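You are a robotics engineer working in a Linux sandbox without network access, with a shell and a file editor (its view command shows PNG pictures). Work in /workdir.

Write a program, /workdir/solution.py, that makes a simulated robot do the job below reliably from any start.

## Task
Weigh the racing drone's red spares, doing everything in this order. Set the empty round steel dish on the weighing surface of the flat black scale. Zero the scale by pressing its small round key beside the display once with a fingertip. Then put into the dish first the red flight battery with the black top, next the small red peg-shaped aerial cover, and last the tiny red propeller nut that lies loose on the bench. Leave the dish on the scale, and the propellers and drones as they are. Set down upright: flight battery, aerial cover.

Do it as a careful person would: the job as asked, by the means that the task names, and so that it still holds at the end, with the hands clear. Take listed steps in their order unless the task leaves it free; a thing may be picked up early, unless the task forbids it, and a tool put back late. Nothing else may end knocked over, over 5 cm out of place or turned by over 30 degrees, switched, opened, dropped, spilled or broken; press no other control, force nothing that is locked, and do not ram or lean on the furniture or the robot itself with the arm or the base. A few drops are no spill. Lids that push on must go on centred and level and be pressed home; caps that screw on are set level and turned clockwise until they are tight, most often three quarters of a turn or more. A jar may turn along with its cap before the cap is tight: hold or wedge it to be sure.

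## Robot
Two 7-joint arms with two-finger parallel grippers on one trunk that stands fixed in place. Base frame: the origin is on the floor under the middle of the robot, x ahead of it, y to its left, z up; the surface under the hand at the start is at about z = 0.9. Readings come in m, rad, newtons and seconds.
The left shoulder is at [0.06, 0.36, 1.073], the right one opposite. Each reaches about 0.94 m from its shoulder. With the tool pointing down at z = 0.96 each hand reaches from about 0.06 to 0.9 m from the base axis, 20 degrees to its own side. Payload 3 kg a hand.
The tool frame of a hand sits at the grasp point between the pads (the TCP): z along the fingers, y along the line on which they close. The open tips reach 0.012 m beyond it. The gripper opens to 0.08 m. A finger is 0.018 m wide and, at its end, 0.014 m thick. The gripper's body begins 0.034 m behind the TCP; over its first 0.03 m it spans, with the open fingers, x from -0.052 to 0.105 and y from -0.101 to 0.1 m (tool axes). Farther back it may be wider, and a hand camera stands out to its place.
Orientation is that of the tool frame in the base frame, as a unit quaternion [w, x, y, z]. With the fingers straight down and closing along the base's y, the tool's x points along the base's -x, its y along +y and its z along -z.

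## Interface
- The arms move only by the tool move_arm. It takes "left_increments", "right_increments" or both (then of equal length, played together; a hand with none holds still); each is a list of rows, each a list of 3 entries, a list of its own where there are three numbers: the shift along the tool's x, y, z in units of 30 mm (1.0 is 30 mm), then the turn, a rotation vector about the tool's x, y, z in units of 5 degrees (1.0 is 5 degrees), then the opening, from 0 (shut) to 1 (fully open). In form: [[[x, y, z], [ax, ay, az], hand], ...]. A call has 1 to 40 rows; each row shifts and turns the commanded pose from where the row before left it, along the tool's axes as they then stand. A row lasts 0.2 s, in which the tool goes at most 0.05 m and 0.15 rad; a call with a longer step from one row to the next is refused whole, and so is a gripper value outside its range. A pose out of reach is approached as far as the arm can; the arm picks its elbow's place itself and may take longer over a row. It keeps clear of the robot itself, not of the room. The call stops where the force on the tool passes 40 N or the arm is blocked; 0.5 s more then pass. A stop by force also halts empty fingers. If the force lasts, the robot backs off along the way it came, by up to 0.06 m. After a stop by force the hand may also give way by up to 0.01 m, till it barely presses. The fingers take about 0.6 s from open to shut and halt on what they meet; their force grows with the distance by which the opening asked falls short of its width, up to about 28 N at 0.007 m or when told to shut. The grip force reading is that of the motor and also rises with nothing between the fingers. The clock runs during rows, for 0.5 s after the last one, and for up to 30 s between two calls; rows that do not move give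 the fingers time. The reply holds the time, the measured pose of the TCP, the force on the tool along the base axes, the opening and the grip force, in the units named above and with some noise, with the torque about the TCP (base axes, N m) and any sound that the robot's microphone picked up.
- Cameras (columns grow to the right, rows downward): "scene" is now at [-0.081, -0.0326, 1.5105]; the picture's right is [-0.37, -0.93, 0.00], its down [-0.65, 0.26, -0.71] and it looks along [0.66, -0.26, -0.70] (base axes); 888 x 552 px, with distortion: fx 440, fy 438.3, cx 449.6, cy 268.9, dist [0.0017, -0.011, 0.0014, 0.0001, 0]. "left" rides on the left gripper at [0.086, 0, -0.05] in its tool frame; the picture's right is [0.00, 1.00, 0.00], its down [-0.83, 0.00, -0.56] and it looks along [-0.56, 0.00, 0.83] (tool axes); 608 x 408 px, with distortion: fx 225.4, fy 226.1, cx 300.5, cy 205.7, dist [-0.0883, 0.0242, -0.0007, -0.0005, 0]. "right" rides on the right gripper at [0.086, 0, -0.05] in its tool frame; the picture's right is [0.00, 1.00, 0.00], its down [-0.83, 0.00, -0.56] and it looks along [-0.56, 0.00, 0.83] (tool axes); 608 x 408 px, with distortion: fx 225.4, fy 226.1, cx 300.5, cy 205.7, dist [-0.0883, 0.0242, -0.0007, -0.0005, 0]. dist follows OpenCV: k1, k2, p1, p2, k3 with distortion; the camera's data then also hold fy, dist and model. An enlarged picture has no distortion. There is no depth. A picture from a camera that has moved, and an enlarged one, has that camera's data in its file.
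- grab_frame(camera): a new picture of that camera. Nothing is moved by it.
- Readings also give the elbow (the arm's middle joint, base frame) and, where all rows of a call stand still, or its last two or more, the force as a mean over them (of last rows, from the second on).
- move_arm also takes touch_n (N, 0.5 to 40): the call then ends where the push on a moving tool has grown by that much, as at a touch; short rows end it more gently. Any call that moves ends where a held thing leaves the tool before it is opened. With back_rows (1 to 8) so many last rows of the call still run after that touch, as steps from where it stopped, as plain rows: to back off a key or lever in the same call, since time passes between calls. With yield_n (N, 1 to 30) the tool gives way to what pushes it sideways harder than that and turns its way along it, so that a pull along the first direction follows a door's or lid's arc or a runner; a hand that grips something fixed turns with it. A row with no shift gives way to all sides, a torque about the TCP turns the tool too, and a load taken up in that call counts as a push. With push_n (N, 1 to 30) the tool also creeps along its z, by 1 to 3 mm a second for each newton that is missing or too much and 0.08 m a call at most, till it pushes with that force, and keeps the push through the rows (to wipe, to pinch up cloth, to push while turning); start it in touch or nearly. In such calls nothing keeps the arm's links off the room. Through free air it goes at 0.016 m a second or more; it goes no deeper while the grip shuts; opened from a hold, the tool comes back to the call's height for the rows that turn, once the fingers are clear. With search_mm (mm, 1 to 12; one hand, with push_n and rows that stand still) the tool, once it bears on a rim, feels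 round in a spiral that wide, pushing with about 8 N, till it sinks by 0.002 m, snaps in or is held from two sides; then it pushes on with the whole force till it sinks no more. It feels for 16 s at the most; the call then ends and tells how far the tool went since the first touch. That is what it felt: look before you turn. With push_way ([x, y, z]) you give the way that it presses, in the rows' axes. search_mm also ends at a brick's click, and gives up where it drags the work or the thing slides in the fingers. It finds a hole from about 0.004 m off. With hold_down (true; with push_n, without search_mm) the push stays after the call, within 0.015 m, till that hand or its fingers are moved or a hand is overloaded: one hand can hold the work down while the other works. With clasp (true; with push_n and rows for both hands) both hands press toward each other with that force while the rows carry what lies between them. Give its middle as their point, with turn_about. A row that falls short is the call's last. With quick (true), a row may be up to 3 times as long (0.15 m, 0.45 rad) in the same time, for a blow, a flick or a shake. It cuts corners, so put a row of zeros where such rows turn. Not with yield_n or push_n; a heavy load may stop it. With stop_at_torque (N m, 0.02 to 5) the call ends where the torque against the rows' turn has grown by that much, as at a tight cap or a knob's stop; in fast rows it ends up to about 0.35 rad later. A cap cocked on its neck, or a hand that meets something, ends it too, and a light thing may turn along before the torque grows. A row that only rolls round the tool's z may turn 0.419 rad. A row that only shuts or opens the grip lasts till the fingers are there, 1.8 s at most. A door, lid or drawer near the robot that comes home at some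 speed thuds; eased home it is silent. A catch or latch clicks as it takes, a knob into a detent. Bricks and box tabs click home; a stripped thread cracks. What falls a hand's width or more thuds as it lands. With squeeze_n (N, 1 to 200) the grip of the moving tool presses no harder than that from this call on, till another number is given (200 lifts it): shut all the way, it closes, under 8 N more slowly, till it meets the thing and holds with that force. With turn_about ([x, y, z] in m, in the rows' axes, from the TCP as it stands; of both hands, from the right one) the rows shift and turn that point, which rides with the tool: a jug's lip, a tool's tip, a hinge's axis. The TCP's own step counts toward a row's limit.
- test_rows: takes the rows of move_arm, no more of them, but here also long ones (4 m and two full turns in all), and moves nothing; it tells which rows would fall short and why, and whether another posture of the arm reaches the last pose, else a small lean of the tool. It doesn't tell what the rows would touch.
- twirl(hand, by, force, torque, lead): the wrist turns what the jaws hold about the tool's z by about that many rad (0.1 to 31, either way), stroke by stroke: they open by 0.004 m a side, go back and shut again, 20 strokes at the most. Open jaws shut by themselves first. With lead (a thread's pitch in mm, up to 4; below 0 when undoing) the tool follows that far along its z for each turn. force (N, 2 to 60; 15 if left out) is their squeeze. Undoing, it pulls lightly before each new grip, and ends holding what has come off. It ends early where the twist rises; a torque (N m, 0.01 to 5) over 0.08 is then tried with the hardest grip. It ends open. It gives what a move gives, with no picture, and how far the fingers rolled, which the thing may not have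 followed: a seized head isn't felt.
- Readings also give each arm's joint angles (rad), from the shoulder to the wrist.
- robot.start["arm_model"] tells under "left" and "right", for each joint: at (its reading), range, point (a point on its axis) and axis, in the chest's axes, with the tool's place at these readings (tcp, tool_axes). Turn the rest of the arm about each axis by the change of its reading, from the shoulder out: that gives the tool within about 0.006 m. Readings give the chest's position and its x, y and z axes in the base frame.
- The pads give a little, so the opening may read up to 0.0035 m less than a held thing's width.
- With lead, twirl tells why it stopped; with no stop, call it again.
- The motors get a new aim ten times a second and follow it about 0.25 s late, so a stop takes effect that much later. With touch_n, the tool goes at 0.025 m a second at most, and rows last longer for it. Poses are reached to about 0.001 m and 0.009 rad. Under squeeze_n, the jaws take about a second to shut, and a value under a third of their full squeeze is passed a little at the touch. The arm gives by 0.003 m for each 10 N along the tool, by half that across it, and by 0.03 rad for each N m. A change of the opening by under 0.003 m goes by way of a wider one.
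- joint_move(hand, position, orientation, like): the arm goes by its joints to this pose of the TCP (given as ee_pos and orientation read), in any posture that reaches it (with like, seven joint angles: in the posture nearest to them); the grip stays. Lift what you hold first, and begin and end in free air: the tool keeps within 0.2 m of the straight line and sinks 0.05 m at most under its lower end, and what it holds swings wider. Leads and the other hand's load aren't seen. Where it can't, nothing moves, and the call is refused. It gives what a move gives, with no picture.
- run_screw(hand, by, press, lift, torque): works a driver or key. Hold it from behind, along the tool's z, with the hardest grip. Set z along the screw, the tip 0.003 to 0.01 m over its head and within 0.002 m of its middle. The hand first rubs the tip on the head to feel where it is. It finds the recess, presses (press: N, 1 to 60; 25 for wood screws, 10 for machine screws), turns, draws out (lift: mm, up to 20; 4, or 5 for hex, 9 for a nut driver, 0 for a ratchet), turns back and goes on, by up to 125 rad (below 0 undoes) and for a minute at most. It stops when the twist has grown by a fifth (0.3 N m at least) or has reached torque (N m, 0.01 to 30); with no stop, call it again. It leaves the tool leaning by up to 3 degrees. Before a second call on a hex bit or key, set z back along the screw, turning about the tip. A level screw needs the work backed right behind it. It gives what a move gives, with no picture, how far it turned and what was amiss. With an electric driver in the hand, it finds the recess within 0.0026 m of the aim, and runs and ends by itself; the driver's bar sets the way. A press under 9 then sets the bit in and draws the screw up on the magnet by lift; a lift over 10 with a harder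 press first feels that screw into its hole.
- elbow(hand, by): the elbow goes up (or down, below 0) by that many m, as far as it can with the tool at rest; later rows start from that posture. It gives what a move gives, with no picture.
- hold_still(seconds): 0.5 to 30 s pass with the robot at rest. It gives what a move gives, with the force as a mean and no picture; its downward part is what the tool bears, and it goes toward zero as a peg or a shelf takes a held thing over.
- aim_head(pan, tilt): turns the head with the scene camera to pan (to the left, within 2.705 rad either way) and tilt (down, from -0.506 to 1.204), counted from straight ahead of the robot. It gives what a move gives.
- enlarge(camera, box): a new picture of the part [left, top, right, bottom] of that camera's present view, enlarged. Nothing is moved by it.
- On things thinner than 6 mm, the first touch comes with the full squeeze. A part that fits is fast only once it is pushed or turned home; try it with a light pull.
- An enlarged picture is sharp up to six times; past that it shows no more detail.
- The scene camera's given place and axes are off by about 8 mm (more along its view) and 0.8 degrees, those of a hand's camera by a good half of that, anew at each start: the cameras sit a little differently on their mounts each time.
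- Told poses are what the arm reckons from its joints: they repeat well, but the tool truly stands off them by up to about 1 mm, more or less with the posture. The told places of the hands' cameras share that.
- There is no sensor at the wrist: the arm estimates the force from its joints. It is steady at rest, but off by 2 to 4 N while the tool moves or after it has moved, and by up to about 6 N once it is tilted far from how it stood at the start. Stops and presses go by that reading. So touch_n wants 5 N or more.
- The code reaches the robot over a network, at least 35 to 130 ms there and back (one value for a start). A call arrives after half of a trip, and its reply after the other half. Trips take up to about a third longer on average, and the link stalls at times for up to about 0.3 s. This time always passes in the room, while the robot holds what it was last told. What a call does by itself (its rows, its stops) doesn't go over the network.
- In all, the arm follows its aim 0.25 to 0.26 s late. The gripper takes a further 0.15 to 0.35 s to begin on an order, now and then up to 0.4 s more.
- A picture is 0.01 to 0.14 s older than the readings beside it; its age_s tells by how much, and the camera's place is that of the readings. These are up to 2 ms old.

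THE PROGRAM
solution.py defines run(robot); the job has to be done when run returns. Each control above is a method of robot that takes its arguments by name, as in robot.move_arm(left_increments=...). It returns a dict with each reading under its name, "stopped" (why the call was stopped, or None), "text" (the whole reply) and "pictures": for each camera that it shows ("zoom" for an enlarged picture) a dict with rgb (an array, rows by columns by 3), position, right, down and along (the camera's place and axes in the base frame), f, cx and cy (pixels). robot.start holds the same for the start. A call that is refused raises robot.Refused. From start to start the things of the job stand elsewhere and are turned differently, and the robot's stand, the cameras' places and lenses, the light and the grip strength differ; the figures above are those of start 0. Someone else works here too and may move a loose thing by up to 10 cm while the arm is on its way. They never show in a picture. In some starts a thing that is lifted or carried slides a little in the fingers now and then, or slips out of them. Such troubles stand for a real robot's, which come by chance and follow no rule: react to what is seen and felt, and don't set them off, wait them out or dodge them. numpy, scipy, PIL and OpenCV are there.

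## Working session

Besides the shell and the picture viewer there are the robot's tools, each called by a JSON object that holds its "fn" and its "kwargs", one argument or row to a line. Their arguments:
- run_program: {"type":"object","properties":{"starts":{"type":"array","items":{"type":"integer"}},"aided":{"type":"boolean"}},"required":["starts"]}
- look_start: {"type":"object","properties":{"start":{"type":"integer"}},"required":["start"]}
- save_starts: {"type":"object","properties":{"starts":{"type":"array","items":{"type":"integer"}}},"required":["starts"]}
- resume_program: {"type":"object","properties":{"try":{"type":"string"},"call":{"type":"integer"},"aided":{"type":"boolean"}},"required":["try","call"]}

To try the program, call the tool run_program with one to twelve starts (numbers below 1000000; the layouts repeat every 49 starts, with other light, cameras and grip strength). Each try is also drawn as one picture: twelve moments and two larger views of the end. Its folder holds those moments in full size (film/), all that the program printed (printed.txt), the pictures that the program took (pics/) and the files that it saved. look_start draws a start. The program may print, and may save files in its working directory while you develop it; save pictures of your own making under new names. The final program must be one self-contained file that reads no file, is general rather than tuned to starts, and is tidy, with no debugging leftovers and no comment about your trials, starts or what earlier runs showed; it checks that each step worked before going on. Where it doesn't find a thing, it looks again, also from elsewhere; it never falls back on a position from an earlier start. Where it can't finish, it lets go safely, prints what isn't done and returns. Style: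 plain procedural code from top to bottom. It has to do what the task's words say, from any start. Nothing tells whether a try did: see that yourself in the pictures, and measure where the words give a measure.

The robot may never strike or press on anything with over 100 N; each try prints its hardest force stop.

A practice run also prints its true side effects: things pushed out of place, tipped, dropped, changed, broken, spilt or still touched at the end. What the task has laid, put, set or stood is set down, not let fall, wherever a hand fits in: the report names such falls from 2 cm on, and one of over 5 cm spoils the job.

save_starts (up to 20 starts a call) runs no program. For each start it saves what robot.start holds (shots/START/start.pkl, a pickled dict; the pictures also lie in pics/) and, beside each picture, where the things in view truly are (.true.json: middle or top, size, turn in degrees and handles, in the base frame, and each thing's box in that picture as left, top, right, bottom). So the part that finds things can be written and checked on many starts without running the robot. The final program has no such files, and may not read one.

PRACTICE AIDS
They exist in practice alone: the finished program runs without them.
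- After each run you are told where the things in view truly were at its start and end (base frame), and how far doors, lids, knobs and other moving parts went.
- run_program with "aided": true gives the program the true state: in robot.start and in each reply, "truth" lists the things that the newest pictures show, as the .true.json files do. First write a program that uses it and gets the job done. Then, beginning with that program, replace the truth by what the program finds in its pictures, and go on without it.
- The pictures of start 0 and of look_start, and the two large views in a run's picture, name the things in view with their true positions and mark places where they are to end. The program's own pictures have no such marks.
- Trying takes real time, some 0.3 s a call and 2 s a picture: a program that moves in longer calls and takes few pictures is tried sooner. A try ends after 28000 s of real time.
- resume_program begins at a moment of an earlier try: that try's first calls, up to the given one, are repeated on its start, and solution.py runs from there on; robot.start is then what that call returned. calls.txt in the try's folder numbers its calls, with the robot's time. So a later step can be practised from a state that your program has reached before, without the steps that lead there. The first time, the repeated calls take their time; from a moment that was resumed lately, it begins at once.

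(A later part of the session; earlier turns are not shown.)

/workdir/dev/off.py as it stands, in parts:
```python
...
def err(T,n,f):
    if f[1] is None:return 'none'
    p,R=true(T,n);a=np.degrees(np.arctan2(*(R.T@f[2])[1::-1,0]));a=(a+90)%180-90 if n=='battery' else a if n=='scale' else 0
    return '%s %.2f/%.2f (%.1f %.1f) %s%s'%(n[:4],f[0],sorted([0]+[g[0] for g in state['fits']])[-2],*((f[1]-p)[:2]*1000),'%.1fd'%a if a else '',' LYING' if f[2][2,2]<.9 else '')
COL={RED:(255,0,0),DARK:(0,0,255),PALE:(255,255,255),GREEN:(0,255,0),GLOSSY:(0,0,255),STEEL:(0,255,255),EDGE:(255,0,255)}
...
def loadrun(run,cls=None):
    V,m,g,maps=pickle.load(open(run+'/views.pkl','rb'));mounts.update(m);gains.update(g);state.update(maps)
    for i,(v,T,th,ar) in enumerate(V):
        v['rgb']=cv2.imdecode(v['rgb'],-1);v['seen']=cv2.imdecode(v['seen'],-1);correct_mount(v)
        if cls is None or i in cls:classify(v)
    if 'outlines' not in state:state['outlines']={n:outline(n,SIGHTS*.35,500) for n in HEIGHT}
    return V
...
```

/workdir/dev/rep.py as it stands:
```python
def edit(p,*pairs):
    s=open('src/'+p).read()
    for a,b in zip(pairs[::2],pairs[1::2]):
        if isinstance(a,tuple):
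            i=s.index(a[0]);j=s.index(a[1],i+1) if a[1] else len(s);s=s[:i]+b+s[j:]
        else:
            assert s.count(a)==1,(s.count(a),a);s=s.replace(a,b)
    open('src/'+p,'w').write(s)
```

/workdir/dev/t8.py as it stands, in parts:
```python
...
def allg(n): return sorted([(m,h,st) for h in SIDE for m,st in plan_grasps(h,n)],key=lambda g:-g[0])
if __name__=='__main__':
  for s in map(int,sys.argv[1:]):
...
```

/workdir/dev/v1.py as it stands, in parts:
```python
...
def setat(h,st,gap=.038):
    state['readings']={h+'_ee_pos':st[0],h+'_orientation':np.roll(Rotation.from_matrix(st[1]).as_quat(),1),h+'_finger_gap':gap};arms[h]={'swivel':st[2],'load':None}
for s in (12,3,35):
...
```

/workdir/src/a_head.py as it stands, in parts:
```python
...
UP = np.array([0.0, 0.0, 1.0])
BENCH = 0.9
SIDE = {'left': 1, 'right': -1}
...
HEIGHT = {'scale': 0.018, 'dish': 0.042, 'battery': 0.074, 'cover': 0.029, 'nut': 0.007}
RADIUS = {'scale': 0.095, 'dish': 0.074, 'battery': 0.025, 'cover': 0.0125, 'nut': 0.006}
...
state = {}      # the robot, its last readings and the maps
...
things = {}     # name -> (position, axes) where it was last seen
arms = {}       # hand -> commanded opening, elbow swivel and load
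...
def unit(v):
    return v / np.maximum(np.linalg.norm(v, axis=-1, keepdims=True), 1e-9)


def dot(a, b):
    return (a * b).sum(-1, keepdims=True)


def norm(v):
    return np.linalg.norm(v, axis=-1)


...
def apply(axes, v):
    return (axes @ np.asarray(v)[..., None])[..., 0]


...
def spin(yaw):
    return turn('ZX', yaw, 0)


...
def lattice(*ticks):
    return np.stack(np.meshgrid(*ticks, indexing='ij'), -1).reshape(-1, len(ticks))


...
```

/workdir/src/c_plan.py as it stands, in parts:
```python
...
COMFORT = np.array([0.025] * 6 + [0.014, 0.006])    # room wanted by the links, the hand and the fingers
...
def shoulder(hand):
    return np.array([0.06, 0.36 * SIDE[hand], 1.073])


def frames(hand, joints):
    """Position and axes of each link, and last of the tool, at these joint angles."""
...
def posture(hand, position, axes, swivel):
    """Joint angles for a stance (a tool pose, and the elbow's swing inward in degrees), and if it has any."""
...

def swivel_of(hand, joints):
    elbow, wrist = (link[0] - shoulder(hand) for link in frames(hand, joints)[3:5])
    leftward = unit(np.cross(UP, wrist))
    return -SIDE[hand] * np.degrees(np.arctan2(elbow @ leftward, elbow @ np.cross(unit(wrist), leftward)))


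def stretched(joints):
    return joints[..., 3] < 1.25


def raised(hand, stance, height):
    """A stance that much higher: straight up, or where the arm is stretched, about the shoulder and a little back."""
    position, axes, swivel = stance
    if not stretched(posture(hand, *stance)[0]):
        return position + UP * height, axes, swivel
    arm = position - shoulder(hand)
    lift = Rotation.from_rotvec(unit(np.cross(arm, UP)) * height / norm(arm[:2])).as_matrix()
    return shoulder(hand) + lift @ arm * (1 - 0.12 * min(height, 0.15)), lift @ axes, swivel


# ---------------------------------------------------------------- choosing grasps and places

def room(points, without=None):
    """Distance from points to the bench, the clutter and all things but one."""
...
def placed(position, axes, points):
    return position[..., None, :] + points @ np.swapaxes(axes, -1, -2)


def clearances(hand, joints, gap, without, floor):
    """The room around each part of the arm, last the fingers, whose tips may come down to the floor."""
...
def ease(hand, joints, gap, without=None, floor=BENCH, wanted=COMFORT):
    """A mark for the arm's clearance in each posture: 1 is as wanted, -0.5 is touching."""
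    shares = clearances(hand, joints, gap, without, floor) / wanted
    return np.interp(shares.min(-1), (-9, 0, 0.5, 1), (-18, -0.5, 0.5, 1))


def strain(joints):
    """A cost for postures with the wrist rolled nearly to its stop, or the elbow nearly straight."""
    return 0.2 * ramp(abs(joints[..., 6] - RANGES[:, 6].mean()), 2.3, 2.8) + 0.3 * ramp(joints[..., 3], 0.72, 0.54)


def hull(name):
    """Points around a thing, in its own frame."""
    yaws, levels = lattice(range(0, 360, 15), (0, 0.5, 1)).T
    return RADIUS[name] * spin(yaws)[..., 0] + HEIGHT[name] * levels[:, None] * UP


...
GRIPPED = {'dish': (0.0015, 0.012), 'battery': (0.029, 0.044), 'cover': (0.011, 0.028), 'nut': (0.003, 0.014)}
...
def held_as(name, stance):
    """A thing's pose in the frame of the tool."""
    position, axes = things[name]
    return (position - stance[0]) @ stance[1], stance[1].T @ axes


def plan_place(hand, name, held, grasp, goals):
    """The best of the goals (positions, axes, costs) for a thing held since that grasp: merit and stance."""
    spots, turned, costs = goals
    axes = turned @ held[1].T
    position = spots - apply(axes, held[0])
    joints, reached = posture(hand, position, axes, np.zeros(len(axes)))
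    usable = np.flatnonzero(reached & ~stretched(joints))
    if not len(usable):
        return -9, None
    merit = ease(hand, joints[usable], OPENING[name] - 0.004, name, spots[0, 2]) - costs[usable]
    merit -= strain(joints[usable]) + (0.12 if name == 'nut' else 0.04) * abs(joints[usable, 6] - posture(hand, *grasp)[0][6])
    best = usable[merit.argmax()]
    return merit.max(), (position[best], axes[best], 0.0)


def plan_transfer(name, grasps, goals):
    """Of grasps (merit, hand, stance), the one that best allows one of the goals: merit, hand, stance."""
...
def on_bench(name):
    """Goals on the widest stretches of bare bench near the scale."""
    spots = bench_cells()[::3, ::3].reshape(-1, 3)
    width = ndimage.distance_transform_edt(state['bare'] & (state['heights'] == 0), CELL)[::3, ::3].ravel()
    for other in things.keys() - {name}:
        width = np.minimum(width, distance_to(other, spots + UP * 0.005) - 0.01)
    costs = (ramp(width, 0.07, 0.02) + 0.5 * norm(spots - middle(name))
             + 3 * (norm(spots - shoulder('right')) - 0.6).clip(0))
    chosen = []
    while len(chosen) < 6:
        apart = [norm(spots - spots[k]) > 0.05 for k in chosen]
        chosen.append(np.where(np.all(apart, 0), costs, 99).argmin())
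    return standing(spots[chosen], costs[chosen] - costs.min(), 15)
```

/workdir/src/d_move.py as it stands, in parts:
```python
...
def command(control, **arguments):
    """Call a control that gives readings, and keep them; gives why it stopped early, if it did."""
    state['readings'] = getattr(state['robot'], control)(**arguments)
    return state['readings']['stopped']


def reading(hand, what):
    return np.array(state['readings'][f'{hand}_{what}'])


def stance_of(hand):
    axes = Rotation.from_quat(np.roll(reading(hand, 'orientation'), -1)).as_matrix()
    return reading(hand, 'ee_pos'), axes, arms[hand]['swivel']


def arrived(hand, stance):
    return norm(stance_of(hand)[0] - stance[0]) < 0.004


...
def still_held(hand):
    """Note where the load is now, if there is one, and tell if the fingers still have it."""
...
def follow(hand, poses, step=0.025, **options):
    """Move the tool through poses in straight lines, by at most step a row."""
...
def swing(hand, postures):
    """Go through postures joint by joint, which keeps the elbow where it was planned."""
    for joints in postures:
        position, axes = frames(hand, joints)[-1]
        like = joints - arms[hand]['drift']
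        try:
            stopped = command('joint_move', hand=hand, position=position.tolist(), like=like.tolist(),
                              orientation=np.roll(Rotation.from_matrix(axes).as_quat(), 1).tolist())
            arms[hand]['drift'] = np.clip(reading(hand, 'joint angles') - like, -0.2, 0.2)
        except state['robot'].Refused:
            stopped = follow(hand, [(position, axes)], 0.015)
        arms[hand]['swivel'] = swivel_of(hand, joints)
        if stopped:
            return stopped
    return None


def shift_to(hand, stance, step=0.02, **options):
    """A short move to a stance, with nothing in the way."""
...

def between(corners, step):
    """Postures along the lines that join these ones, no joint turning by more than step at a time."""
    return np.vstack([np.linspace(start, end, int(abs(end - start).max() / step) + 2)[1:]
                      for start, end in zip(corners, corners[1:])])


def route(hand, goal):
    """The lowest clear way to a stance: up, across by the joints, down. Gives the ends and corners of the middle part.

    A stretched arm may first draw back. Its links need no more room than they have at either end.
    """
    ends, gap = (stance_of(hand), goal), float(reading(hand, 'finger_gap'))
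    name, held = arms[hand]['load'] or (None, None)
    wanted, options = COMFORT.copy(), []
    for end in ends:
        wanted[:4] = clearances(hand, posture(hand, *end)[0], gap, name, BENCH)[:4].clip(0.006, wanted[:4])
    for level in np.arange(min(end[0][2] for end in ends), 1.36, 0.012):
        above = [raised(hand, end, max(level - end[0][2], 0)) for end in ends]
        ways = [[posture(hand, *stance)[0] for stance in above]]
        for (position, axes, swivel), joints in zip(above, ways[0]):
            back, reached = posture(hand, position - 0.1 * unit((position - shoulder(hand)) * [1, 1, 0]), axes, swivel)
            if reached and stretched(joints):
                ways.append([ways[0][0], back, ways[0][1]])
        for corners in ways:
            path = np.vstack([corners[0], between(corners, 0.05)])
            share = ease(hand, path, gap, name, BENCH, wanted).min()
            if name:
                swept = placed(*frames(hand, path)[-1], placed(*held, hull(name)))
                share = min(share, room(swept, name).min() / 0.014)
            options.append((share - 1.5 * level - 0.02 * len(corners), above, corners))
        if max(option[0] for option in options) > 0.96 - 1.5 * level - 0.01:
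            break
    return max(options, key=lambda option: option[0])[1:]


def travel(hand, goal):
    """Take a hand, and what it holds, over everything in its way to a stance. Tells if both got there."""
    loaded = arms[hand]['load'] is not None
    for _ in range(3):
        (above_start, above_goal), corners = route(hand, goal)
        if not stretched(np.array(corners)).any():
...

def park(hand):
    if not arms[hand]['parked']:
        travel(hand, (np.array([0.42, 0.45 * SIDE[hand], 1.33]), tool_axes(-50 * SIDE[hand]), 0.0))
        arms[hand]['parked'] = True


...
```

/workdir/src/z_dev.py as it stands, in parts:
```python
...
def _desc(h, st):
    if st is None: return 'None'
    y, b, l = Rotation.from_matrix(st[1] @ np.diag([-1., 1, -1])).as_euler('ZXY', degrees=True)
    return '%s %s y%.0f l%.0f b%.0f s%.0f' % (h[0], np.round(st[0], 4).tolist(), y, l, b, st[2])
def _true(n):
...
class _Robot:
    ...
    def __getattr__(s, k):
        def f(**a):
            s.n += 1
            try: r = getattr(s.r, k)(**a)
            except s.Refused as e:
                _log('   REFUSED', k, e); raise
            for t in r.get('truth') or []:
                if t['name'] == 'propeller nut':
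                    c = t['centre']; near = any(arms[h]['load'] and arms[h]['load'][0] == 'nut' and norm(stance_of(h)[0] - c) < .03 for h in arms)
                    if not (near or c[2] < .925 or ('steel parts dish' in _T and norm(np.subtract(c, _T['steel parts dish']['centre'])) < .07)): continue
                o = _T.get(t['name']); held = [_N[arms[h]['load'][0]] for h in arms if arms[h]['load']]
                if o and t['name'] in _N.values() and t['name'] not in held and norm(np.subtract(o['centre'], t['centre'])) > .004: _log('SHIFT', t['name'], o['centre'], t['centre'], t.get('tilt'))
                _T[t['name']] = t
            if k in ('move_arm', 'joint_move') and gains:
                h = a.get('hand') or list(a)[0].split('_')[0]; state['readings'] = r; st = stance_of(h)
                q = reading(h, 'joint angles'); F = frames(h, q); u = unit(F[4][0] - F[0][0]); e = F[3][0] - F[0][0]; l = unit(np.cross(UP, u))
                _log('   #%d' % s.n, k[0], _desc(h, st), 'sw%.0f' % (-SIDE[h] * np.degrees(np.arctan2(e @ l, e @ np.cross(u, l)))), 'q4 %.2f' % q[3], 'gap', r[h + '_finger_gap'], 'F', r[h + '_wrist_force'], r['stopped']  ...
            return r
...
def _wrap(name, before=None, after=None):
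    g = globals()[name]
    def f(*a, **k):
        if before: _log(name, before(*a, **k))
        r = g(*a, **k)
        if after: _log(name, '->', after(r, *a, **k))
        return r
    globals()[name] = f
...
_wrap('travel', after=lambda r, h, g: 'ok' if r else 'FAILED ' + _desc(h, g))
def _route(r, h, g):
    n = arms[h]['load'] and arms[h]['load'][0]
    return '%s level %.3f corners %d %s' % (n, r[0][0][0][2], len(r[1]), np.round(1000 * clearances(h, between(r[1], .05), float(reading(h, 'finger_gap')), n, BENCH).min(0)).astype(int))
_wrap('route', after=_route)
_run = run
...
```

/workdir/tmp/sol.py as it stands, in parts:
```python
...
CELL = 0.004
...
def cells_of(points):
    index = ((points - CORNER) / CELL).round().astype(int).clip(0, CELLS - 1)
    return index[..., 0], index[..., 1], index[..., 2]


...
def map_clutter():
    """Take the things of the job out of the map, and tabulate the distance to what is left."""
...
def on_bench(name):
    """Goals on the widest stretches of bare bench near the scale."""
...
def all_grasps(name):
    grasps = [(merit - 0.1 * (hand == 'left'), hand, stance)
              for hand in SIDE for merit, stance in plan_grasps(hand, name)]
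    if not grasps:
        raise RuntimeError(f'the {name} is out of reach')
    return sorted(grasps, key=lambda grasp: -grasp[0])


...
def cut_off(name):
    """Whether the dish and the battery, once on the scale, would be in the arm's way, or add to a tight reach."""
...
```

```bash
cd /workdir && cp -r src tmp/src_028 && cat > tmp/e.py <<'E'
import sys;sys.path.insert(0,'dev')
from rep import edit
edit('a_head.py',
("def swivel_of","def stretched"),
'''def stance_at(hand, joints):
    chain = frames(hand, joints)
    elbow, wrist = (link[0] - shoulder(hand) for link in chain[3:5])
    leftward = unit(np.cross(UP, wrist))
    swivel = np.arctan2(dot(elbow, leftward), dot(elbow, np.cross(unit(wrist), leftward)))[..., 0]
    return (*chain[-1], -SIDE[hand] * np.degrees(swivel))


''',
("    position, axes, swivel = stance\n    if not stretched",None),
'''    position, axes, swivel = stance
    height = np.asarray(height)[..., None]
    if not stretched(posture(hand, *stance)[0]):
        return position + UP * height, axes, swivel
    arm = position - shoulder(hand)
    lift = Rotation.from_rotvec(unit(np.cross(arm, UP)) * height / norm(arm[:2])).as_matrix()
    return shoulder(hand) + lift @ arm * (1 - 0.12 * height.clip(-0.15, 0.15)), lift @ axes, swivel


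''')
edit('d_move.py',
'''        position, axes = frames(hand, joints)[-1]
        like''','''        position, axes, arms[hand]['swivel'] = stance_at(hand, joints)
        like''',
"        arms[hand]['swivel'] = swivel_of(hand, joints)\n","",
("def between","def park"),
'''def between(corners, step):
    """Postures along the lines that join these ones, no joint turning by more than step at a time."""
    return np.vstack([corners[0]] + [np.linspace(start, end, int(abs(end - start).max() / step) + 2)[1:]
                                     for start, end in zip(corners, corners[1:])])


def load_room(hand, joints):
    name, held = arms[hand]['load']
    return room(placed(*frames(hand, joints)[-1], placed(*held, hull(name))), name).min(-1)


def route(hand, goal):
    """The postures of the lowest clear way from above where the tool is to above a stance.

    A stretched arm may first draw back. Its links need no more room than they have at either end.
    """
    ends, gap = (stance_of(hand), goal), float(reading(hand, 'finger_gap'))
    name = arms[hand]['load'] and arms[hand]['load'][0]
    lowest, wanted, options = min(end[0][2] for end in ends), COMFORT.copy(), []
    for end in ends:
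        wanted[:4] = clearances(hand, posture(hand, *end)[0], gap, name, BENCH)[:4].clip(0.006, wanted[:4])
    for level in np.arange(lowest, 1.36, 0.012):
        above = [raised(hand, end, max(level - end[0][2], 0)) for end in ends]
        ways = [[posture(hand, *stance)[0] for stance in above]]
        for (position, axes, swivel), joints in zip(above, ways[0]):
            back, reached = posture(hand, position - 0.1 * unit((position - shoulder(hand)) * [1, 1, 0]), axes, swivel)
            if reached and stretched(joints):
                ways.append([ways[0][0], back, ways[0][1]])
        for corners in ways:
            path = between(corners, 0.05)
            share = ease(hand, path, gap, name, BENCH, wanted).min()
            if name:
                share = min(share, load_room(hand, path).min() / 0.014)
            options.append((share - 1.5 * level - 0.02 * len(corners), corners))
        merit, corners = max(options, key=lambda option: option[0])
        if merit > 0.95 - 1.5 * level:
            break
    return skim(hand, between(corners, 0.15), lowest, wanted) if name else between(corners, 0.3)


def skim(hand, knots, lowest, wanted):
    """Let a way down till the load just clears what is under it, so that it has little way to fall."""
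    gap, name = float(reading(hand, 'finger_gap')), arms[hand]['load'][0]
    drops, floors = np.arange(0, 0.4, 0.005), np.full(len(knots), lowest)
    for k in range(len(knots) - 1):
        for joints in np.linspace(knots[k], knots[k + 1], 6):
            stance = stance_at(hand, joints)
            column, reached = posture(hand, *raised(hand, stance, -drops))
            share = ease(hand, column, gap, name, BENCH, wanted)
            clear = np.logical_and.accumulate(reached & (share >= share[0]) & (load_room(hand, column) > 0.014))
            floors[k:k + 2] = floors[k:k + 2].clip(stance[0][2] - (drops * clear).max())
    stances = [stance_at(hand, joints) for joints in knots]
    return np.array([posture(hand, *raised(hand, stance, min(floor - stance[0][2], 0)))[0]
                     for stance, floor in zip(stances, floors)])


def pass_along(hand, path, goal):
    """Go through postures and on to a stance: by the joints as long as the elbow's place matters, then in rows."""
    stances = [stance_at(hand, joints) for joints in path]
    tight = [stretched(joints) or abs(stance[2]) > 10 for joints, stance in zip(path, stances)]
    count = len(np.trim_zeros(tight, 'b'))
    if count and (shift_to(hand, stances[0]) or swing(hand, path[1:count])):
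        return
    if count == len(path):
        shift_to(hand, goal)
    else:
        arms[hand]['swivel'] = 0.0
        follow(hand, [stance[:2] for stance in stances[count:] + [goal]], 0.018 if arms[hand]['load'] else 0.035)


def travel(hand, goal):
    """Take a hand, and what it holds, over everything in its way to a stance. Tells if both got there."""
    loaded = arms[hand]['load'] is not None
    for _ in range(3):
        pass_along(hand, route(hand, goal), goal)
        if loaded and not still_held(hand):
            return False
        if arrived(hand, goal):
            return True
    return False


''')
edit('c_plan.py',
'''    yaws, levels = lattice(range(0, 360, 15), (0, 0.5, 1)).T
    return RADIUS[name] * spin(yaws)[..., 0] + HEIGHT[name] * levels[:, None] * UP
''','''    ring = RADIUS[name] * spin(np.arange(0, 360, 15))[..., 0]
    return np.vstack([0.35 * ring, 0.7 * ring] + [ring + UP * HEIGHT[name] * level for level in (0, 0.5, 1)])
''',
'''    merit -= strain(joints[usable]) + (0.12 if name == 'nut' else 0.04) * abs(joints[usable, 6] - posture(hand, *grasp)[0][6])
''','''    roll = abs(joints[usable, 6] - posture(hand, *grasp)[0][6])
    merit -= strain(joints[usable]) + 0.04 * roll + 0.03 * roll ** 2
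''')
edit('z_dev.py',
("def _route","_wrap('route'"),
'''def _route(r, h, g):
    n = arms[h]['load'] and arms[h]['load'][0]; z = frames(h, r)[-1][0][:, 2]
    return '%s z %s %s %s' % (n, np.round(z if n else z.max(), 2), np.round(1000 * clearances(h, between(r, .03), float(reading(h, 'finger_gap')), n, BENCH).min(0)).astype(int), '%.0f' % (1000 * load_room(h, between(r, .03)).min()) if n else '')
''')
E
python tmp/e.py && grep -n "between(\|swivel_of" src/*.py
cat > dev/m10.py <<'E'
# offline loaded routes
from off import *
import re
def d(h,st):
    y, b, l = Rotation.from_matrix(st[1] @ np.diag([-1., 1, -1])).as_euler('ZXY', degrees=True)
    return '%s %s y%.0f l%.0f b%.0f s%.0f'%(h[0],st[0],y,l,b,st[2])
def setat(h,st,gap):
    state['readings']={h+'_ee_pos':st[0],h+'_orientation':np.roll(Rotation.from_matrix(st[1]).as_quat(),1),h+'_finger_gap':gap}
    arms[h]={'swivel':st[2],'load':None}
def go(n,goals):
    G=all_grasps(n);m,h,st=plan_transfer(n,G,goals(n));held=held_as(n,st);m2,s2=plan_place(h,n,held,st,goals(n))
    setat(h,raised(h,st,.02),np.mean(GRIPPED[n]));arms[h]['load']=(n,held);t=time.time()
    r=route(h,raised(h,s2,.025));t=time.time()-t;f=between(r,.02);P,A=frames(h,r)[-1]
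    print(' ',n,'%.2f/%.2f'%(m,G[0][0]),d(h,st),'->',d(h,s2),'\n      foot',np.round(1000*((P+apply(A,held[0]))[:,2]-.9)).astype(int),'tilt %.0f'%np.degrees(np.arccos((A@held[1])[:,2,2].min().clip(-1,1))),np.round(1000*clearances(h,f,np.mean(GRIPPED[n]),n,BENCH).min(0)).astype(int)[1:],'%.0f'%(1000*load_room(h,f).min()),'%.1fs'%t)
    things[n]=(s2[0]+s2[1]@held[0],s2[1]@held[1])
if __name__=='__main__':
  for r in sys.argv[1:]:
    V=loadrun('runs/'+r,[]);things.clear();things.update(V[30][2]);map_clutter();print(r)
    if cut_off('cover'):go('cover',on_bench)
    go('dish',on_scale)
    for n in('battery','cover','nut'):go(n,in_dish)
E
python dev/m10.py 028_start17 028_start15 028_start35
```

```text
028_start17Traceback (most recent call last):
  File "/workdir/tmp/e.py", line 3, in <module>
    edit('a_head.py',
    ~~~~^^^^^^^^^^^^^
    ("def swivel_of","def stretched"),
    ^^^^^^^^^^^^^^^^^^^^^^^^^^^^^^^^^^
    ...<18 lines>...
    
    
    ''')
    ^^^^
  File "/workdir/dev/rep.py", line 5, in edit
    i=s.index(a[0]);j=s.index(a[1],i+1) if a[1] else len(s);s=s[:i]+b+s[j:]
ValueError: substring not found
Traceback (most recent call last):
  File "/workdir/dev/m10.py", line 19, in <module>
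    if cut_off('cover'):go('cover',on_bench)
       ~~~~~~~^^^^^^^^^
  File "/workdir/tmp/sol.py", line 1176, in cut_off
    now, actual = all_grasps(name)[0][0], dict(things)
                  ~~~~~~~~~~^^^^^^
  File "/workdir/tmp/sol.py", line 1021, in all_grasps
    for hand in SIDE for merit, stance in plan_grasps(hand, name)]
                                          ~~~~~~~~~~~^^^^^^^^^^^^
  File "/workdir/tmp/sol.py", line 654, in plan_grasps
    if not upright(name):
           ~~~~~~~^^^^^^
  File "/workdir/tmp/sol.py", line 619, in upright
    return things[name][1][2, 2] > 0.9
           ~~~~~~^^^^^^
KeyError: 'cover'
```

```bash
cd /workdir && sed -i "0,/edit('a_head.py',/s//edit('c_plan.py',/" tmp/e.py && sed -i 's/if not stretched",None)/if not stretched","# ------")/' tmp/e.py && python tmp/e.py && grep -n "between(\|swivel_of" src/*.py | cut -c1-120; sed -i 's/things.update(V\[30\]\[2\])/things.update(next(v[2] for v in V if len(v[2])==5))/' dev/m10.py; python dev/m10.py 028_start17 028_start15 028_start35
```

```text
src/d_move.py:96:def between(corners, step):
src/d_move.py:125:            path = between(corners, 0.05)
src/d_move.py:133:    return skim(hand, between(corners, 0.15), lowest, wanted) if name else between(corners, 0.3)
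src/z_dev.py:66:    return '%s z %s %s %s' % (n, np.round(z if n else z.max(), 2), np.round(1000 * clearances(h, between
028_start17
  dish 1.00/1.00 r [ 0.408 -0.151  0.93 ] y-19 l0 b-17 s0 -> r [0.381 0.128 0.948] y1 l-0 b-17 s0 
      foot [113 113  37  37  37  37] tilt 0 [221 202 116  66  42  29  32] 18 0.5s
  battery 0.96/0.96 r [ 0.563 -0.216  0.955] y58 l11 b0 s0 -> r [0.367 0.032 0.987] y90 l11 b0 s0 
      foot [80 80 30 75 75 75] tilt 0 [222 167 163 170 121  60  44] 14 0.5s
  cover 0.44/0.44 r [0.875 0.021 0.926] y-163 l34 b-4 s0 -> r [0.364 0.09  0.958] y122 l34 b-4 s0 
      foot [ 29  40  51  85 113 113 113  62  51  29  29  29  26  59 101 126 129 133 135 133 104] tilt 16 [92 72 51 72 36 15 18] 16 1.9s
  nut 0.70/1.00 r [ 0.425 -0.077  0.915] y-90 l21 b0 s0 -> r [0.42  0.059 0.947] y-0 l21 b0 s0 
      foot [27 39 74 75 75 75 74 58 51] tilt 3 [221 192 152 105  72  25  16] 14 0.8s
028_start15
  cover -1.20/-1.20 l [0.92  0.025 0.922] y172 l52 b8 s80 -> l [ 0.691 -0.074  0.922] y97 l52 b8 s0 
      foot [23 24 29 49 65 71 74 76 77 77 76 77 72 62 60 61 60 57 48 50 56 59 60 61 63 57 57 56 52 38 24 22 21 20] tilt 96 [17 16 27 36 53 14 16] 16 2.6s
  dish 0.99/1.00 r [ 0.515 -0.166  0.93 ] y-40 l-0 b-17 s0 -> r [0.441 0.129 0.948] y-5 l-0 b-17 s0 
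      foot [ 22  33  37 125 126] tilt 0 [251 188 168 101  86  16  32] 15 0.5s
  battery 0.94/0.94 r [ 0.614 -0.174  0.955] y-177 l-14 b-0 s0 -> r [0.412 0.041 0.987] y-150 l-14 b0 s0 
      foot [26 31 76 76 76] tilt 0 [206 150 155 153 108  30  34] 16 0.4s
  cover 0.92/1.00 r [ 0.692 -0.08   0.92 ] y-67 l17 b0 s0 -> r [0.469 0.048 0.952] y-22 l17 b0 s0 
      foot [32 37 76 76] tilt 0 [190 139 172 146 111  33  10] 16 0.3s
  nut 0.62/1.00 r [ 0.478 -0.075  0.915] y-60 l21 b0 s0 -> r [0.454 0.093 0.947] y60 l21 b0 s0 
      foot [21 37 78 78 78 78 77 77 76 76 60] tilt 5 [253 203 133  48  33  26  15] 15 0.9s
028_start35
  dish 1.00/1.00 r [ 0.416 -0.231  0.93 ] y56 l-0 b-17 s0 -> r [0.368 0.022 0.948] y81 l-0 b-17 s0 
      foot [20 28 35 37 37] tilt 0 [260 258 144 129  87  28  32] 14 0.3s
  battery 1.00/1.00 r [ 0.669 -0.252  0.955] y81 l0 b0 s0 -> r [ 0.412 -0.009  0.987] y120 l0 b0 s0 
      foot [23 24 35 79 79 78] tilt 0 [229 170 157 147 106  45  51] 17 0.4s
  cover -0.80/0.00 r [ 0.925 -0.027  0.924] y-156 l51 b7 s1 -> r [0.418 0.044 0.956] y99 l51 b7 s0 
      foot [238 223  30  32  33  37  63  76  80 123 153 166 176 187 187 180 152] tilt 33 [118  79  27  62  32  15  27] 17 1.4s
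  nut 0.72/1.00 l [ 0.479 -0.126  0.915] y-31 l15 b0 s0 -> l [ 0.472 -0.003  0.947] y-31 l15 b0 s0 
      foot [42 77 77 77] tilt 0 [181 144 144 149  87  28  11] 17 0.3s
```

```bash
cd /workdir && cat > tmp/t.py <<'E'
import sys;sys.path.insert(0,'dev')
from m10 import *
V=loadrun('runs/028_start15',[]);things.update(next(v[2] for v in V if len(v[2])==5));map_clutter()
G=all_grasps('cover')
for m,h,st in G[:8]:print('%.2f'%m,d(h,st),posture(h,*st)[0])
m,h,st=G[0];held=held_as('cover',st);spots,turned,costs=on_bench('cover')
axes=turned@held[1].T;pos=spots-apply(axes,held[0])
for sw in (0,20,40,60):
    J,ok=posture(h,pos,axes,np.full(len(axes),sw));e=ease(h,J,.034,'cover')-costs-strain(J)
    near=ok&(abs(J[:,6]-posture(h,*st)[0][6])<2)
    k=np.argmax(e-9*~near);print(sw,near[k],'%.2f'%e[k],d(h,(pos[k],axes[k],sw)),J[k],np.round(1000*clearances(h,J[k],.034,'cover',.9)))
V=loadrun('runs/028_start35',[]);things.update(next(v[2] for v in V if len(v[2])==5));map_clutter()
m,h,st=all_grasps('cover')[0];top=raised(h,raised(h,st,.02),.22);col,ok=posture(h,*raised(h,top,-np.arange(0,.24,.02)));print(ok,np.round(1000*clearances(h,col,.02,'cover',.9)))
E
python tmp/t.py
```

```text
-1.16 l [0.923 0.027 0.925] y143 l61 b-2 s82 [ 0.762  1.633 -1.4    0.667  2.36   0.609  2.028]
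-1.21 l [0.92  0.025 0.922] y172 l52 b9 s80 [ 0.76   1.636 -1.357  0.608  1.586  0.484 -3.146]
-1.50 l [0.922 0.025 0.924] y170 l55 b6 s82 [ 0.749  1.666 -1.394  0.583  1.618  0.43  -3.195]
-1.74 l [0.922 0.024 0.925] y-174 l55 b10 s78 [ 0.739  1.638 -1.324  0.57   1.069  0.432 -2.533]
-1.74 l [0.922 0.024 0.925] y-175 l55 b11 s79 [ 0.74   1.642 -1.34   0.569  1.167  0.436 -2.609]
-2.07 l [0.923 0.028 0.921] y134 l55 b-12 s87 [ 0.734  1.655 -1.485  0.637  2.293  0.702  1.941]
-2.44 l [0.923 0.029 0.921] y127 l63 b-12 s81 [ 0.707  1.623 -1.388  0.658  2.541  0.795  1.579]
0 True -0.13 l [ 0.693 -0.075  0.925] y83 l61 b-2 s0 [0.438 0.783 0.    1.462 1.334 1.017 1.002] [149. 120. 102.  56.  61.  34.   3.  11.]
20 True -0.14 l [ 0.69  -0.076  0.925] y113 l61 b-2 s20 [ 0.998  0.731 -0.538  1.687  2.033  0.75   0.99 ] [146. 195. 151. 116.  54.  40.   3.  11.]
40 True -0.13 l [ 0.691 -0.075  0.925] y98 l61 b-2 s40 [ 1.169  0.945 -0.916  1.635  2.045  1.215  1.064] [139. 185. 176. 104.  57.  33.   3.  11.]
60 True -0.14 l [ 0.691 -0.075  0.925] y98 l61 b-2 s60 [ 1.331  1.187 -1.204  1.663  2.281  1.417  1.177] [133. 154. 189.  96.  57.  33.   3.  11.]
[False False False False False  True  True  True  True  True  True  True] [[161. 172. 124. 186. 180. 209. 178. 160.]
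 [158. 162. 118. 173. 166. 192. 161. 156.]
 [156. 151. 111. 159. 152. 175. 145. 153.]
 [154. 141. 104. 146. 138. 158. 129. 150.]
 [151. 130.  98. 132. 124. 141. 113. 139.]
 [148. 119.  88. 118. 109. 124.  98. 119.]
 [145. 108.  76. 105.  94. 107.  83.  99.]
 [142.  97.  62.  92.  79.  91.  70.  78.]
 [140.  88.  52.  80.  65.  74.  56.  58.]
 [138.  82.  45.  65.  52.  58.  44.  38.]
 [136.  76.  39.  49.  40.  43.  35.  19.]
 [135.  71.  32.  34.  29.  29.  23.  11.]]
```

```bash
cd /workdir && cat > tmp/t.py <<'E'
import sys;sys.path.insert(0,'dev')
from m10 import *
V=loadrun('runs/028_start15',[]);things.update(next(v[2] for v in V if len(v[2])==5));map_clutter()
G=all_grasps('cover')
m,h,st=[g for g in G if posture(g[1],*g[2])[0][6]<0][0];held=held_as('cover',st);spots,turned,costs=on_bench('cover');print(spots[::24],costs[::24])
axes=turned@held[1].T;pos=spots-apply(axes,held[0])
for sw in (0,20,40,60,80):
    J,ok=posture(h,pos,axes,np.full(len(axes),sw));e=ease(h,J,.034,'cover')-costs-strain(J)
    near=ok&(abs(J[:,6]-posture(h,*st)[0][6])<2.5)
    k=np.argmax(e-9*~near);print(sw,near[k],'%.2f'%e[k],d(h,(pos[k],axes[k],sw)),J[k],np.round(1000*clearances(h,J[k],.034,'cover',.9)))
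H=state['heights'];im=cv2.applyColorMap((np.clip(H/.25,0,1)**.5*255).astype(np.uint8),cv2.COLORMAP_JET);im[H==0]=255
for p in spots[::24]:cv2.circle(im,tuple(int(x) for x in cells_of(p)[1::-1]),2,(0,0,0),-1)
for n in things:cv2.circle(im,tuple(int(x) for x in cells_of(things[n][0])[1::-1]),int(RADIUS[n]/CELL),(0,0,255),1)
cv2.imwrite('tmp/a.png',cv2.resize(im[::-1,::-1],None,fx=3,fy=3,interpolation=0))
E
python tmp/t.py
```

```text
[[ 0.68  -0.272  0.9  ]
 [ 0.632 -0.416  0.9  ]
 [ 0.728 -0.248  0.9  ]
 [ 0.692 -0.08   0.9  ]
 [ 0.716 -0.416  0.9  ]
 [ 0.74  -0.308  0.9  ]] [0.    0.034 0.124 0.124 0.144 0.16 ]
0 True -1.77 l [ 0.687 -0.084  0.922] y-143 l52 b9 s0 [ 0.77   0.801 -0.     1.396 -1.12   1.02  -0.976] [145. 170. 122.  34.  21. -15.  -6.   6.]
20 True -1.77 l [ 0.687 -0.084  0.922] y-143 l52 b9 s20 [ 1.103  0.854 -0.471  1.427 -0.76   0.845 -1.097] [142. 195. 166.  22.  21. -15.  -6.   6.]
40 True -1.78 l [ 0.687 -0.084  0.922] y-143 l52 b9 s40 [ 1.369  1.014 -0.859  1.461 -0.315  0.723 -1.31 ] [137. 189. 205.   2.  21. -15.  -6.   6.]
60 True -1.47 l [ 0.722 -0.247  0.922] y172 l52 b9 s60 [ 1.275  1.432 -1.051  0.941  0.696  0.372 -2.423] [122.  67. 120. -11.  -8.  -8.  -1.   6.]
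80 True -1.40 l [ 0.722 -0.247  0.922] y172 l52 b9 s80 [ 1.327  1.602 -1.357  0.897  1.14   0.497 -2.553] [105.  29.  78.  -6. -10.  -8.  -1.   6.]
```

View /workdir/tmp/a.png

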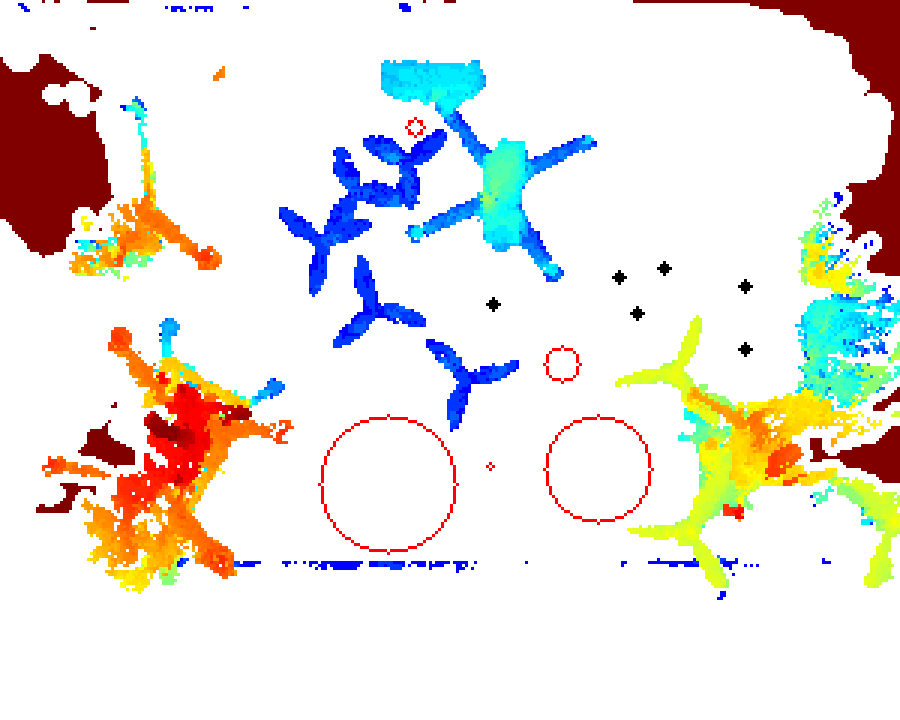

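```bash
cd /workdir && cat > tmp/e.py <<'E'
import sys;sys.path.insert(0,'dev')
from rep import edit
edit('d_move.py',
'''            clear = np.logical_and.accumulate(reached & (share >= share[0]) & (load_room(hand, column) > 0.014))
            floors[k:k + 2] = floors[k:k + 2].clip(stance[0][2] - (drops * clear).max())
''','''            clear = reached & (share >= min(share[0], 0.8)) & (load_room(hand, column) > 0.014)
            floors[k:k + 2] = floors[k:k + 2].clip(stance[0][2] - (drops * clear.cumprod()).max())
''')
edit('c_plan.py',
"    while len(chosen) < 6:","    while len(chosen) < 16:")
E
python tmp/e.py; python tmp/t.py; python dev/m10.py 028_start15 026_start12 026_start25 | grep -A1 -E "start|cover"
```

```text
[[ 0.68  -0.272  0.9  ]
 [ 0.632 -0.416  0.9  ]
 [ 0.728 -0.248  0.9  ]
 [ 0.692 -0.08   0.9  ]
 [ 0.716 -0.416  0.9  ]
 [ 0.74  -0.308  0.9  ]
 [ 0.752 -0.368  0.9  ]
 [ 0.548 -0.116  0.9  ]
 [ 0.776 -0.272  0.9  ]
 [ 0.428  0.22   0.9  ]
 [ 0.416 -0.104  0.9  ]
 [ 0.788 -0.332  0.9  ]
 [ 0.776 -0.416  0.9  ]
 [ 0.8   -0.224  0.9  ]
 [ 0.692 -0.212  0.9  ]
 [ 0.716 -0.032  0.9  ]] [0.    0.034 0.124 0.124 0.144 0.16  0.213 0.22  0.25  0.251 0.278 0.296 0.307 0.314 0.365 0.384]
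0 True 0.34 l [ 0.711 -0.036  0.922] y-143 l52 b9 s0 [ 0.688  0.754  0.     1.479 -1.173  0.946 -0.969] [147. 164. 124.  54.  27.  18.  10.   6.]
20 True 0.34 l [ 0.711 -0.036  0.922] y-143 l52 b9 s20 [ 1.051  0.812 -0.491  1.511 -0.811  0.756 -1.093] [143. 195. 163.  46.  27.  18.  10.   6.]
40 True 0.34 l [ 0.711 -0.036  0.922] y-143 l52 b9 s40 [ 1.332  0.984 -0.881  1.55  -0.339  0.621 -1.33 ] [138. 190. 202.  28.  27.  18.  10.   6.]
60 True 0.21 l [0.424 0.215 0.922] y-128 l52 b9 s60 [ 2.454  1.041 -1.472  2.833  0.343  0.407 -1.544] [139. 171. 223.  26.  77.  42.   7.   6.]
80 True -0.06 l [0.424 0.215 0.922] y-128 l52 b9 s80 [ 2.496  1.392 -1.362  2.771  0.945  0.623 -1.96 ] [125.  97. 120.   9.  55.  42.   7.   6.]
028_start15
  cover -1.20/-1.20 l [0.92  0.025 0.922] y172 l52 b10 s80 -> l [ 0.71  -0.034  0.922] y-158 l52 b10 s0 
      foot [21 23 23 29 32 32 28 23 23 24 28 31 30 30 33 31 49 49 48 23 20] tilt 20 [16 16 22 36 39 19 25] 15 1.7s
--
  cover 0.91/1.00 r [ 0.716 -0.032  0.92 ] y-66 l21 b0 s0 -> r [0.469 0.048 0.952] y-21 l21 b0 s0 
      foot [23 23 73 77 77] tilt 1 [188 132 183 124  90  36  10] 15 0.4s
--
026_start12
  cover -1.20/-1.20 l [0.92  0.024 0.922] y161 l54 b11 s86 -> l [ 0.722 -0.035  0.922] y-154 l54 b11 s0 
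      foot [167 158 148  23  21  23  23  23  24  24  24  26  26  34  36  41  40  38  30  47  47  47  21  20] tilt 29 [29 25 22 63 49 28 21] 16 2.1s
--
  cover 0.88/1.00 r [ 0.728 -0.032  0.922] y-79 l16 b0 s0 -> r [0.462 0.037 0.954] y-34 l16 b0 s0 
      foot [ 21  26  26  77 116 116] tilt 0 [201 144 162 134  93  30  24] 16 0.6s
--
026_start25
  cover -1.36/-1.35 l [0.92  0.024 0.922] y162 l55 b10 s85 -> l [ 0.687 -0.096  0.922] y-138 l55 b10 s0 
      foot [179 170  23  24  24  27  28  33  33  33  35  35  34  29  29  29  32  32  32  32  29  29  28  26  20  26  25] tilt 41 [28 30 34 36 24 19 22] 17 2.6s
--
  cover 0.90/1.00 r [ 0.692 -0.092  0.92 ] y0 l17 b0 s0 -> r [0.428 0.094 0.952] y105 l17 b0 s0 
      foot [20 26 27 27 57 77 77 77 56] tilt 5 [177 116 125  83  39  20   8] 17 0.8s
```

```bash
cd /workdir && cat > tmp/t.py <<'E'
import sys;sys.path.insert(0,'dev')
from m10 import *
V=loadrun('runs/026_start25',[]);things.update(next(v[2] for v in V if len(v[2])==5));map_clutter()
sk=sol.skim
def f(hand,knots,lowest,wanted):
    print(wanted)
    for k in (0,1):
        st=stance_at(hand,knots[k]);col,ok=posture(hand,*raised(hand,st,-np.arange(0,.2,.02)));print(d(hand,st),ok,'\n',np.c_[np.round(1000*clearances(hand,col,.02,'cover',.9)),col])
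    return sk(hand,knots,lowest,wanted)
sol.skim=f
go('cover',on_bench)
E
python tmp/t.py
```

```text
[0.025 0.014 0.015 0.025 0.025 0.025 0.014 0.006]
l [0.913 0.026 1.111] y161 l67 b13 s86 [False False False False False  True  True  True  True  True] 
 [[114.     56.     74.     82.    170.    192.    157.    162.      0.947   1.464  -1.554   0.916   2.172   0.592  -3.67 ]
 [110.     52.     67.     76.    158.    175.    143.    149.      0.931   1.485  -1.542   0.893   2.163   0.587  -3.657]
 [107.     47.     59.     69.    142.    158.    129.    129.      0.915   1.506  -1.53    0.868   2.153   0.581  -3.643]
 [103.     41.     52.     64.    127.    141.    112.    110.      0.899   1.527  -1.519   0.842   2.142   0.575  -3.628]
 [ 99.     35.     44.     59.    111.    124.     94.     90.      0.882   1.549  -1.508   0.815   2.131   0.569  -3.612]
 [ 95.     30.     36.     55.     95.    108.     76.     71.      0.864   1.571  -1.498   0.786   2.118   0.563  -3.595]
 [ 91.     24.     29.     52.     79.     91.     58.     53.      0.845   1.593  -1.489   0.754   2.103   0.556  -3.576]
 [ 87.     18.     21.     48.     63.     75.     42.     37.      0.824   1.616  -1.48    0.719   2.087   0.548  -3.555]
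 [ 85.     15.     16.     46.     47.     60.     27.     27.      0.813   1.638  -1.472   0.701   2.078   0.544  -3.543]
 [ 85.     14.     15.     39.     31.     45.     10.     11.      0.814   1.658  -1.464   0.701   2.079   0.545  -3.543]]
l [0.916 0.045 1.1  ] y166 l62 b15 s81 [ True  True  True  True  True  True  True  True  True  True] 
 [[115.     58.     75.     79.    166.    185.    160.    159.      0.939   1.422  -1.483   0.94    2.023   0.61   -3.559]
 [111.     54.     68.     71.    159.    176.    144.    140.      0.924   1.443  -1.47    0.918   2.015   0.607  -3.546]
 [107.     48.     60.     64.    144.    159.    128.    120.      0.908   1.464  -1.458   0.896   2.005   0.603  -3.532]
 [104.     43.     53.     58.    129.    143.    110.    101.      0.893   1.486  -1.446   0.872   1.995   0.599  -3.518]
 [100.     37.     45.     53.    113.    127.     92.     82.      0.877   1.509  -1.435   0.848   1.985   0.595  -3.503]
 [ 96.     31.     37.     49.     98.    110.     74.     65.      0.861   1.531  -1.424   0.821   1.973   0.591  -3.487]
 [ 92.     26.     30.     45.     82.     95.     56.     50.      0.843   1.555  -1.414   0.794   1.96    0.586  -3.47 ]
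 [ 88.     21.     22.     42.     66.     79.     39.     38.      0.825   1.579  -1.404   0.764   1.946   0.582  -3.451]
 [ 86.     18.     17.     40.     50.     65.     21.     18.      0.816   1.601  -1.395   0.748   1.939   0.579  -3.441]
 [ 86.     18.     16.     40.     35.     48.      2.      5.      0.816   1.621  -1.387   0.748   1.94    0.58   -3.441]]
  cover -1.34/-1.34 l [0.92  0.024 0.922] y163 l55 b12 s86 -> l [ 0.686 -0.095  0.922] y-152 l55 b12 s0 
      foot [191 178  22  22  23  26  27  27  27  28  33  33  31  44  49  55  55  53  31  22  20  20  20] tilt 33 [24 24 34 59 39 24 23] 17 1.4s
```

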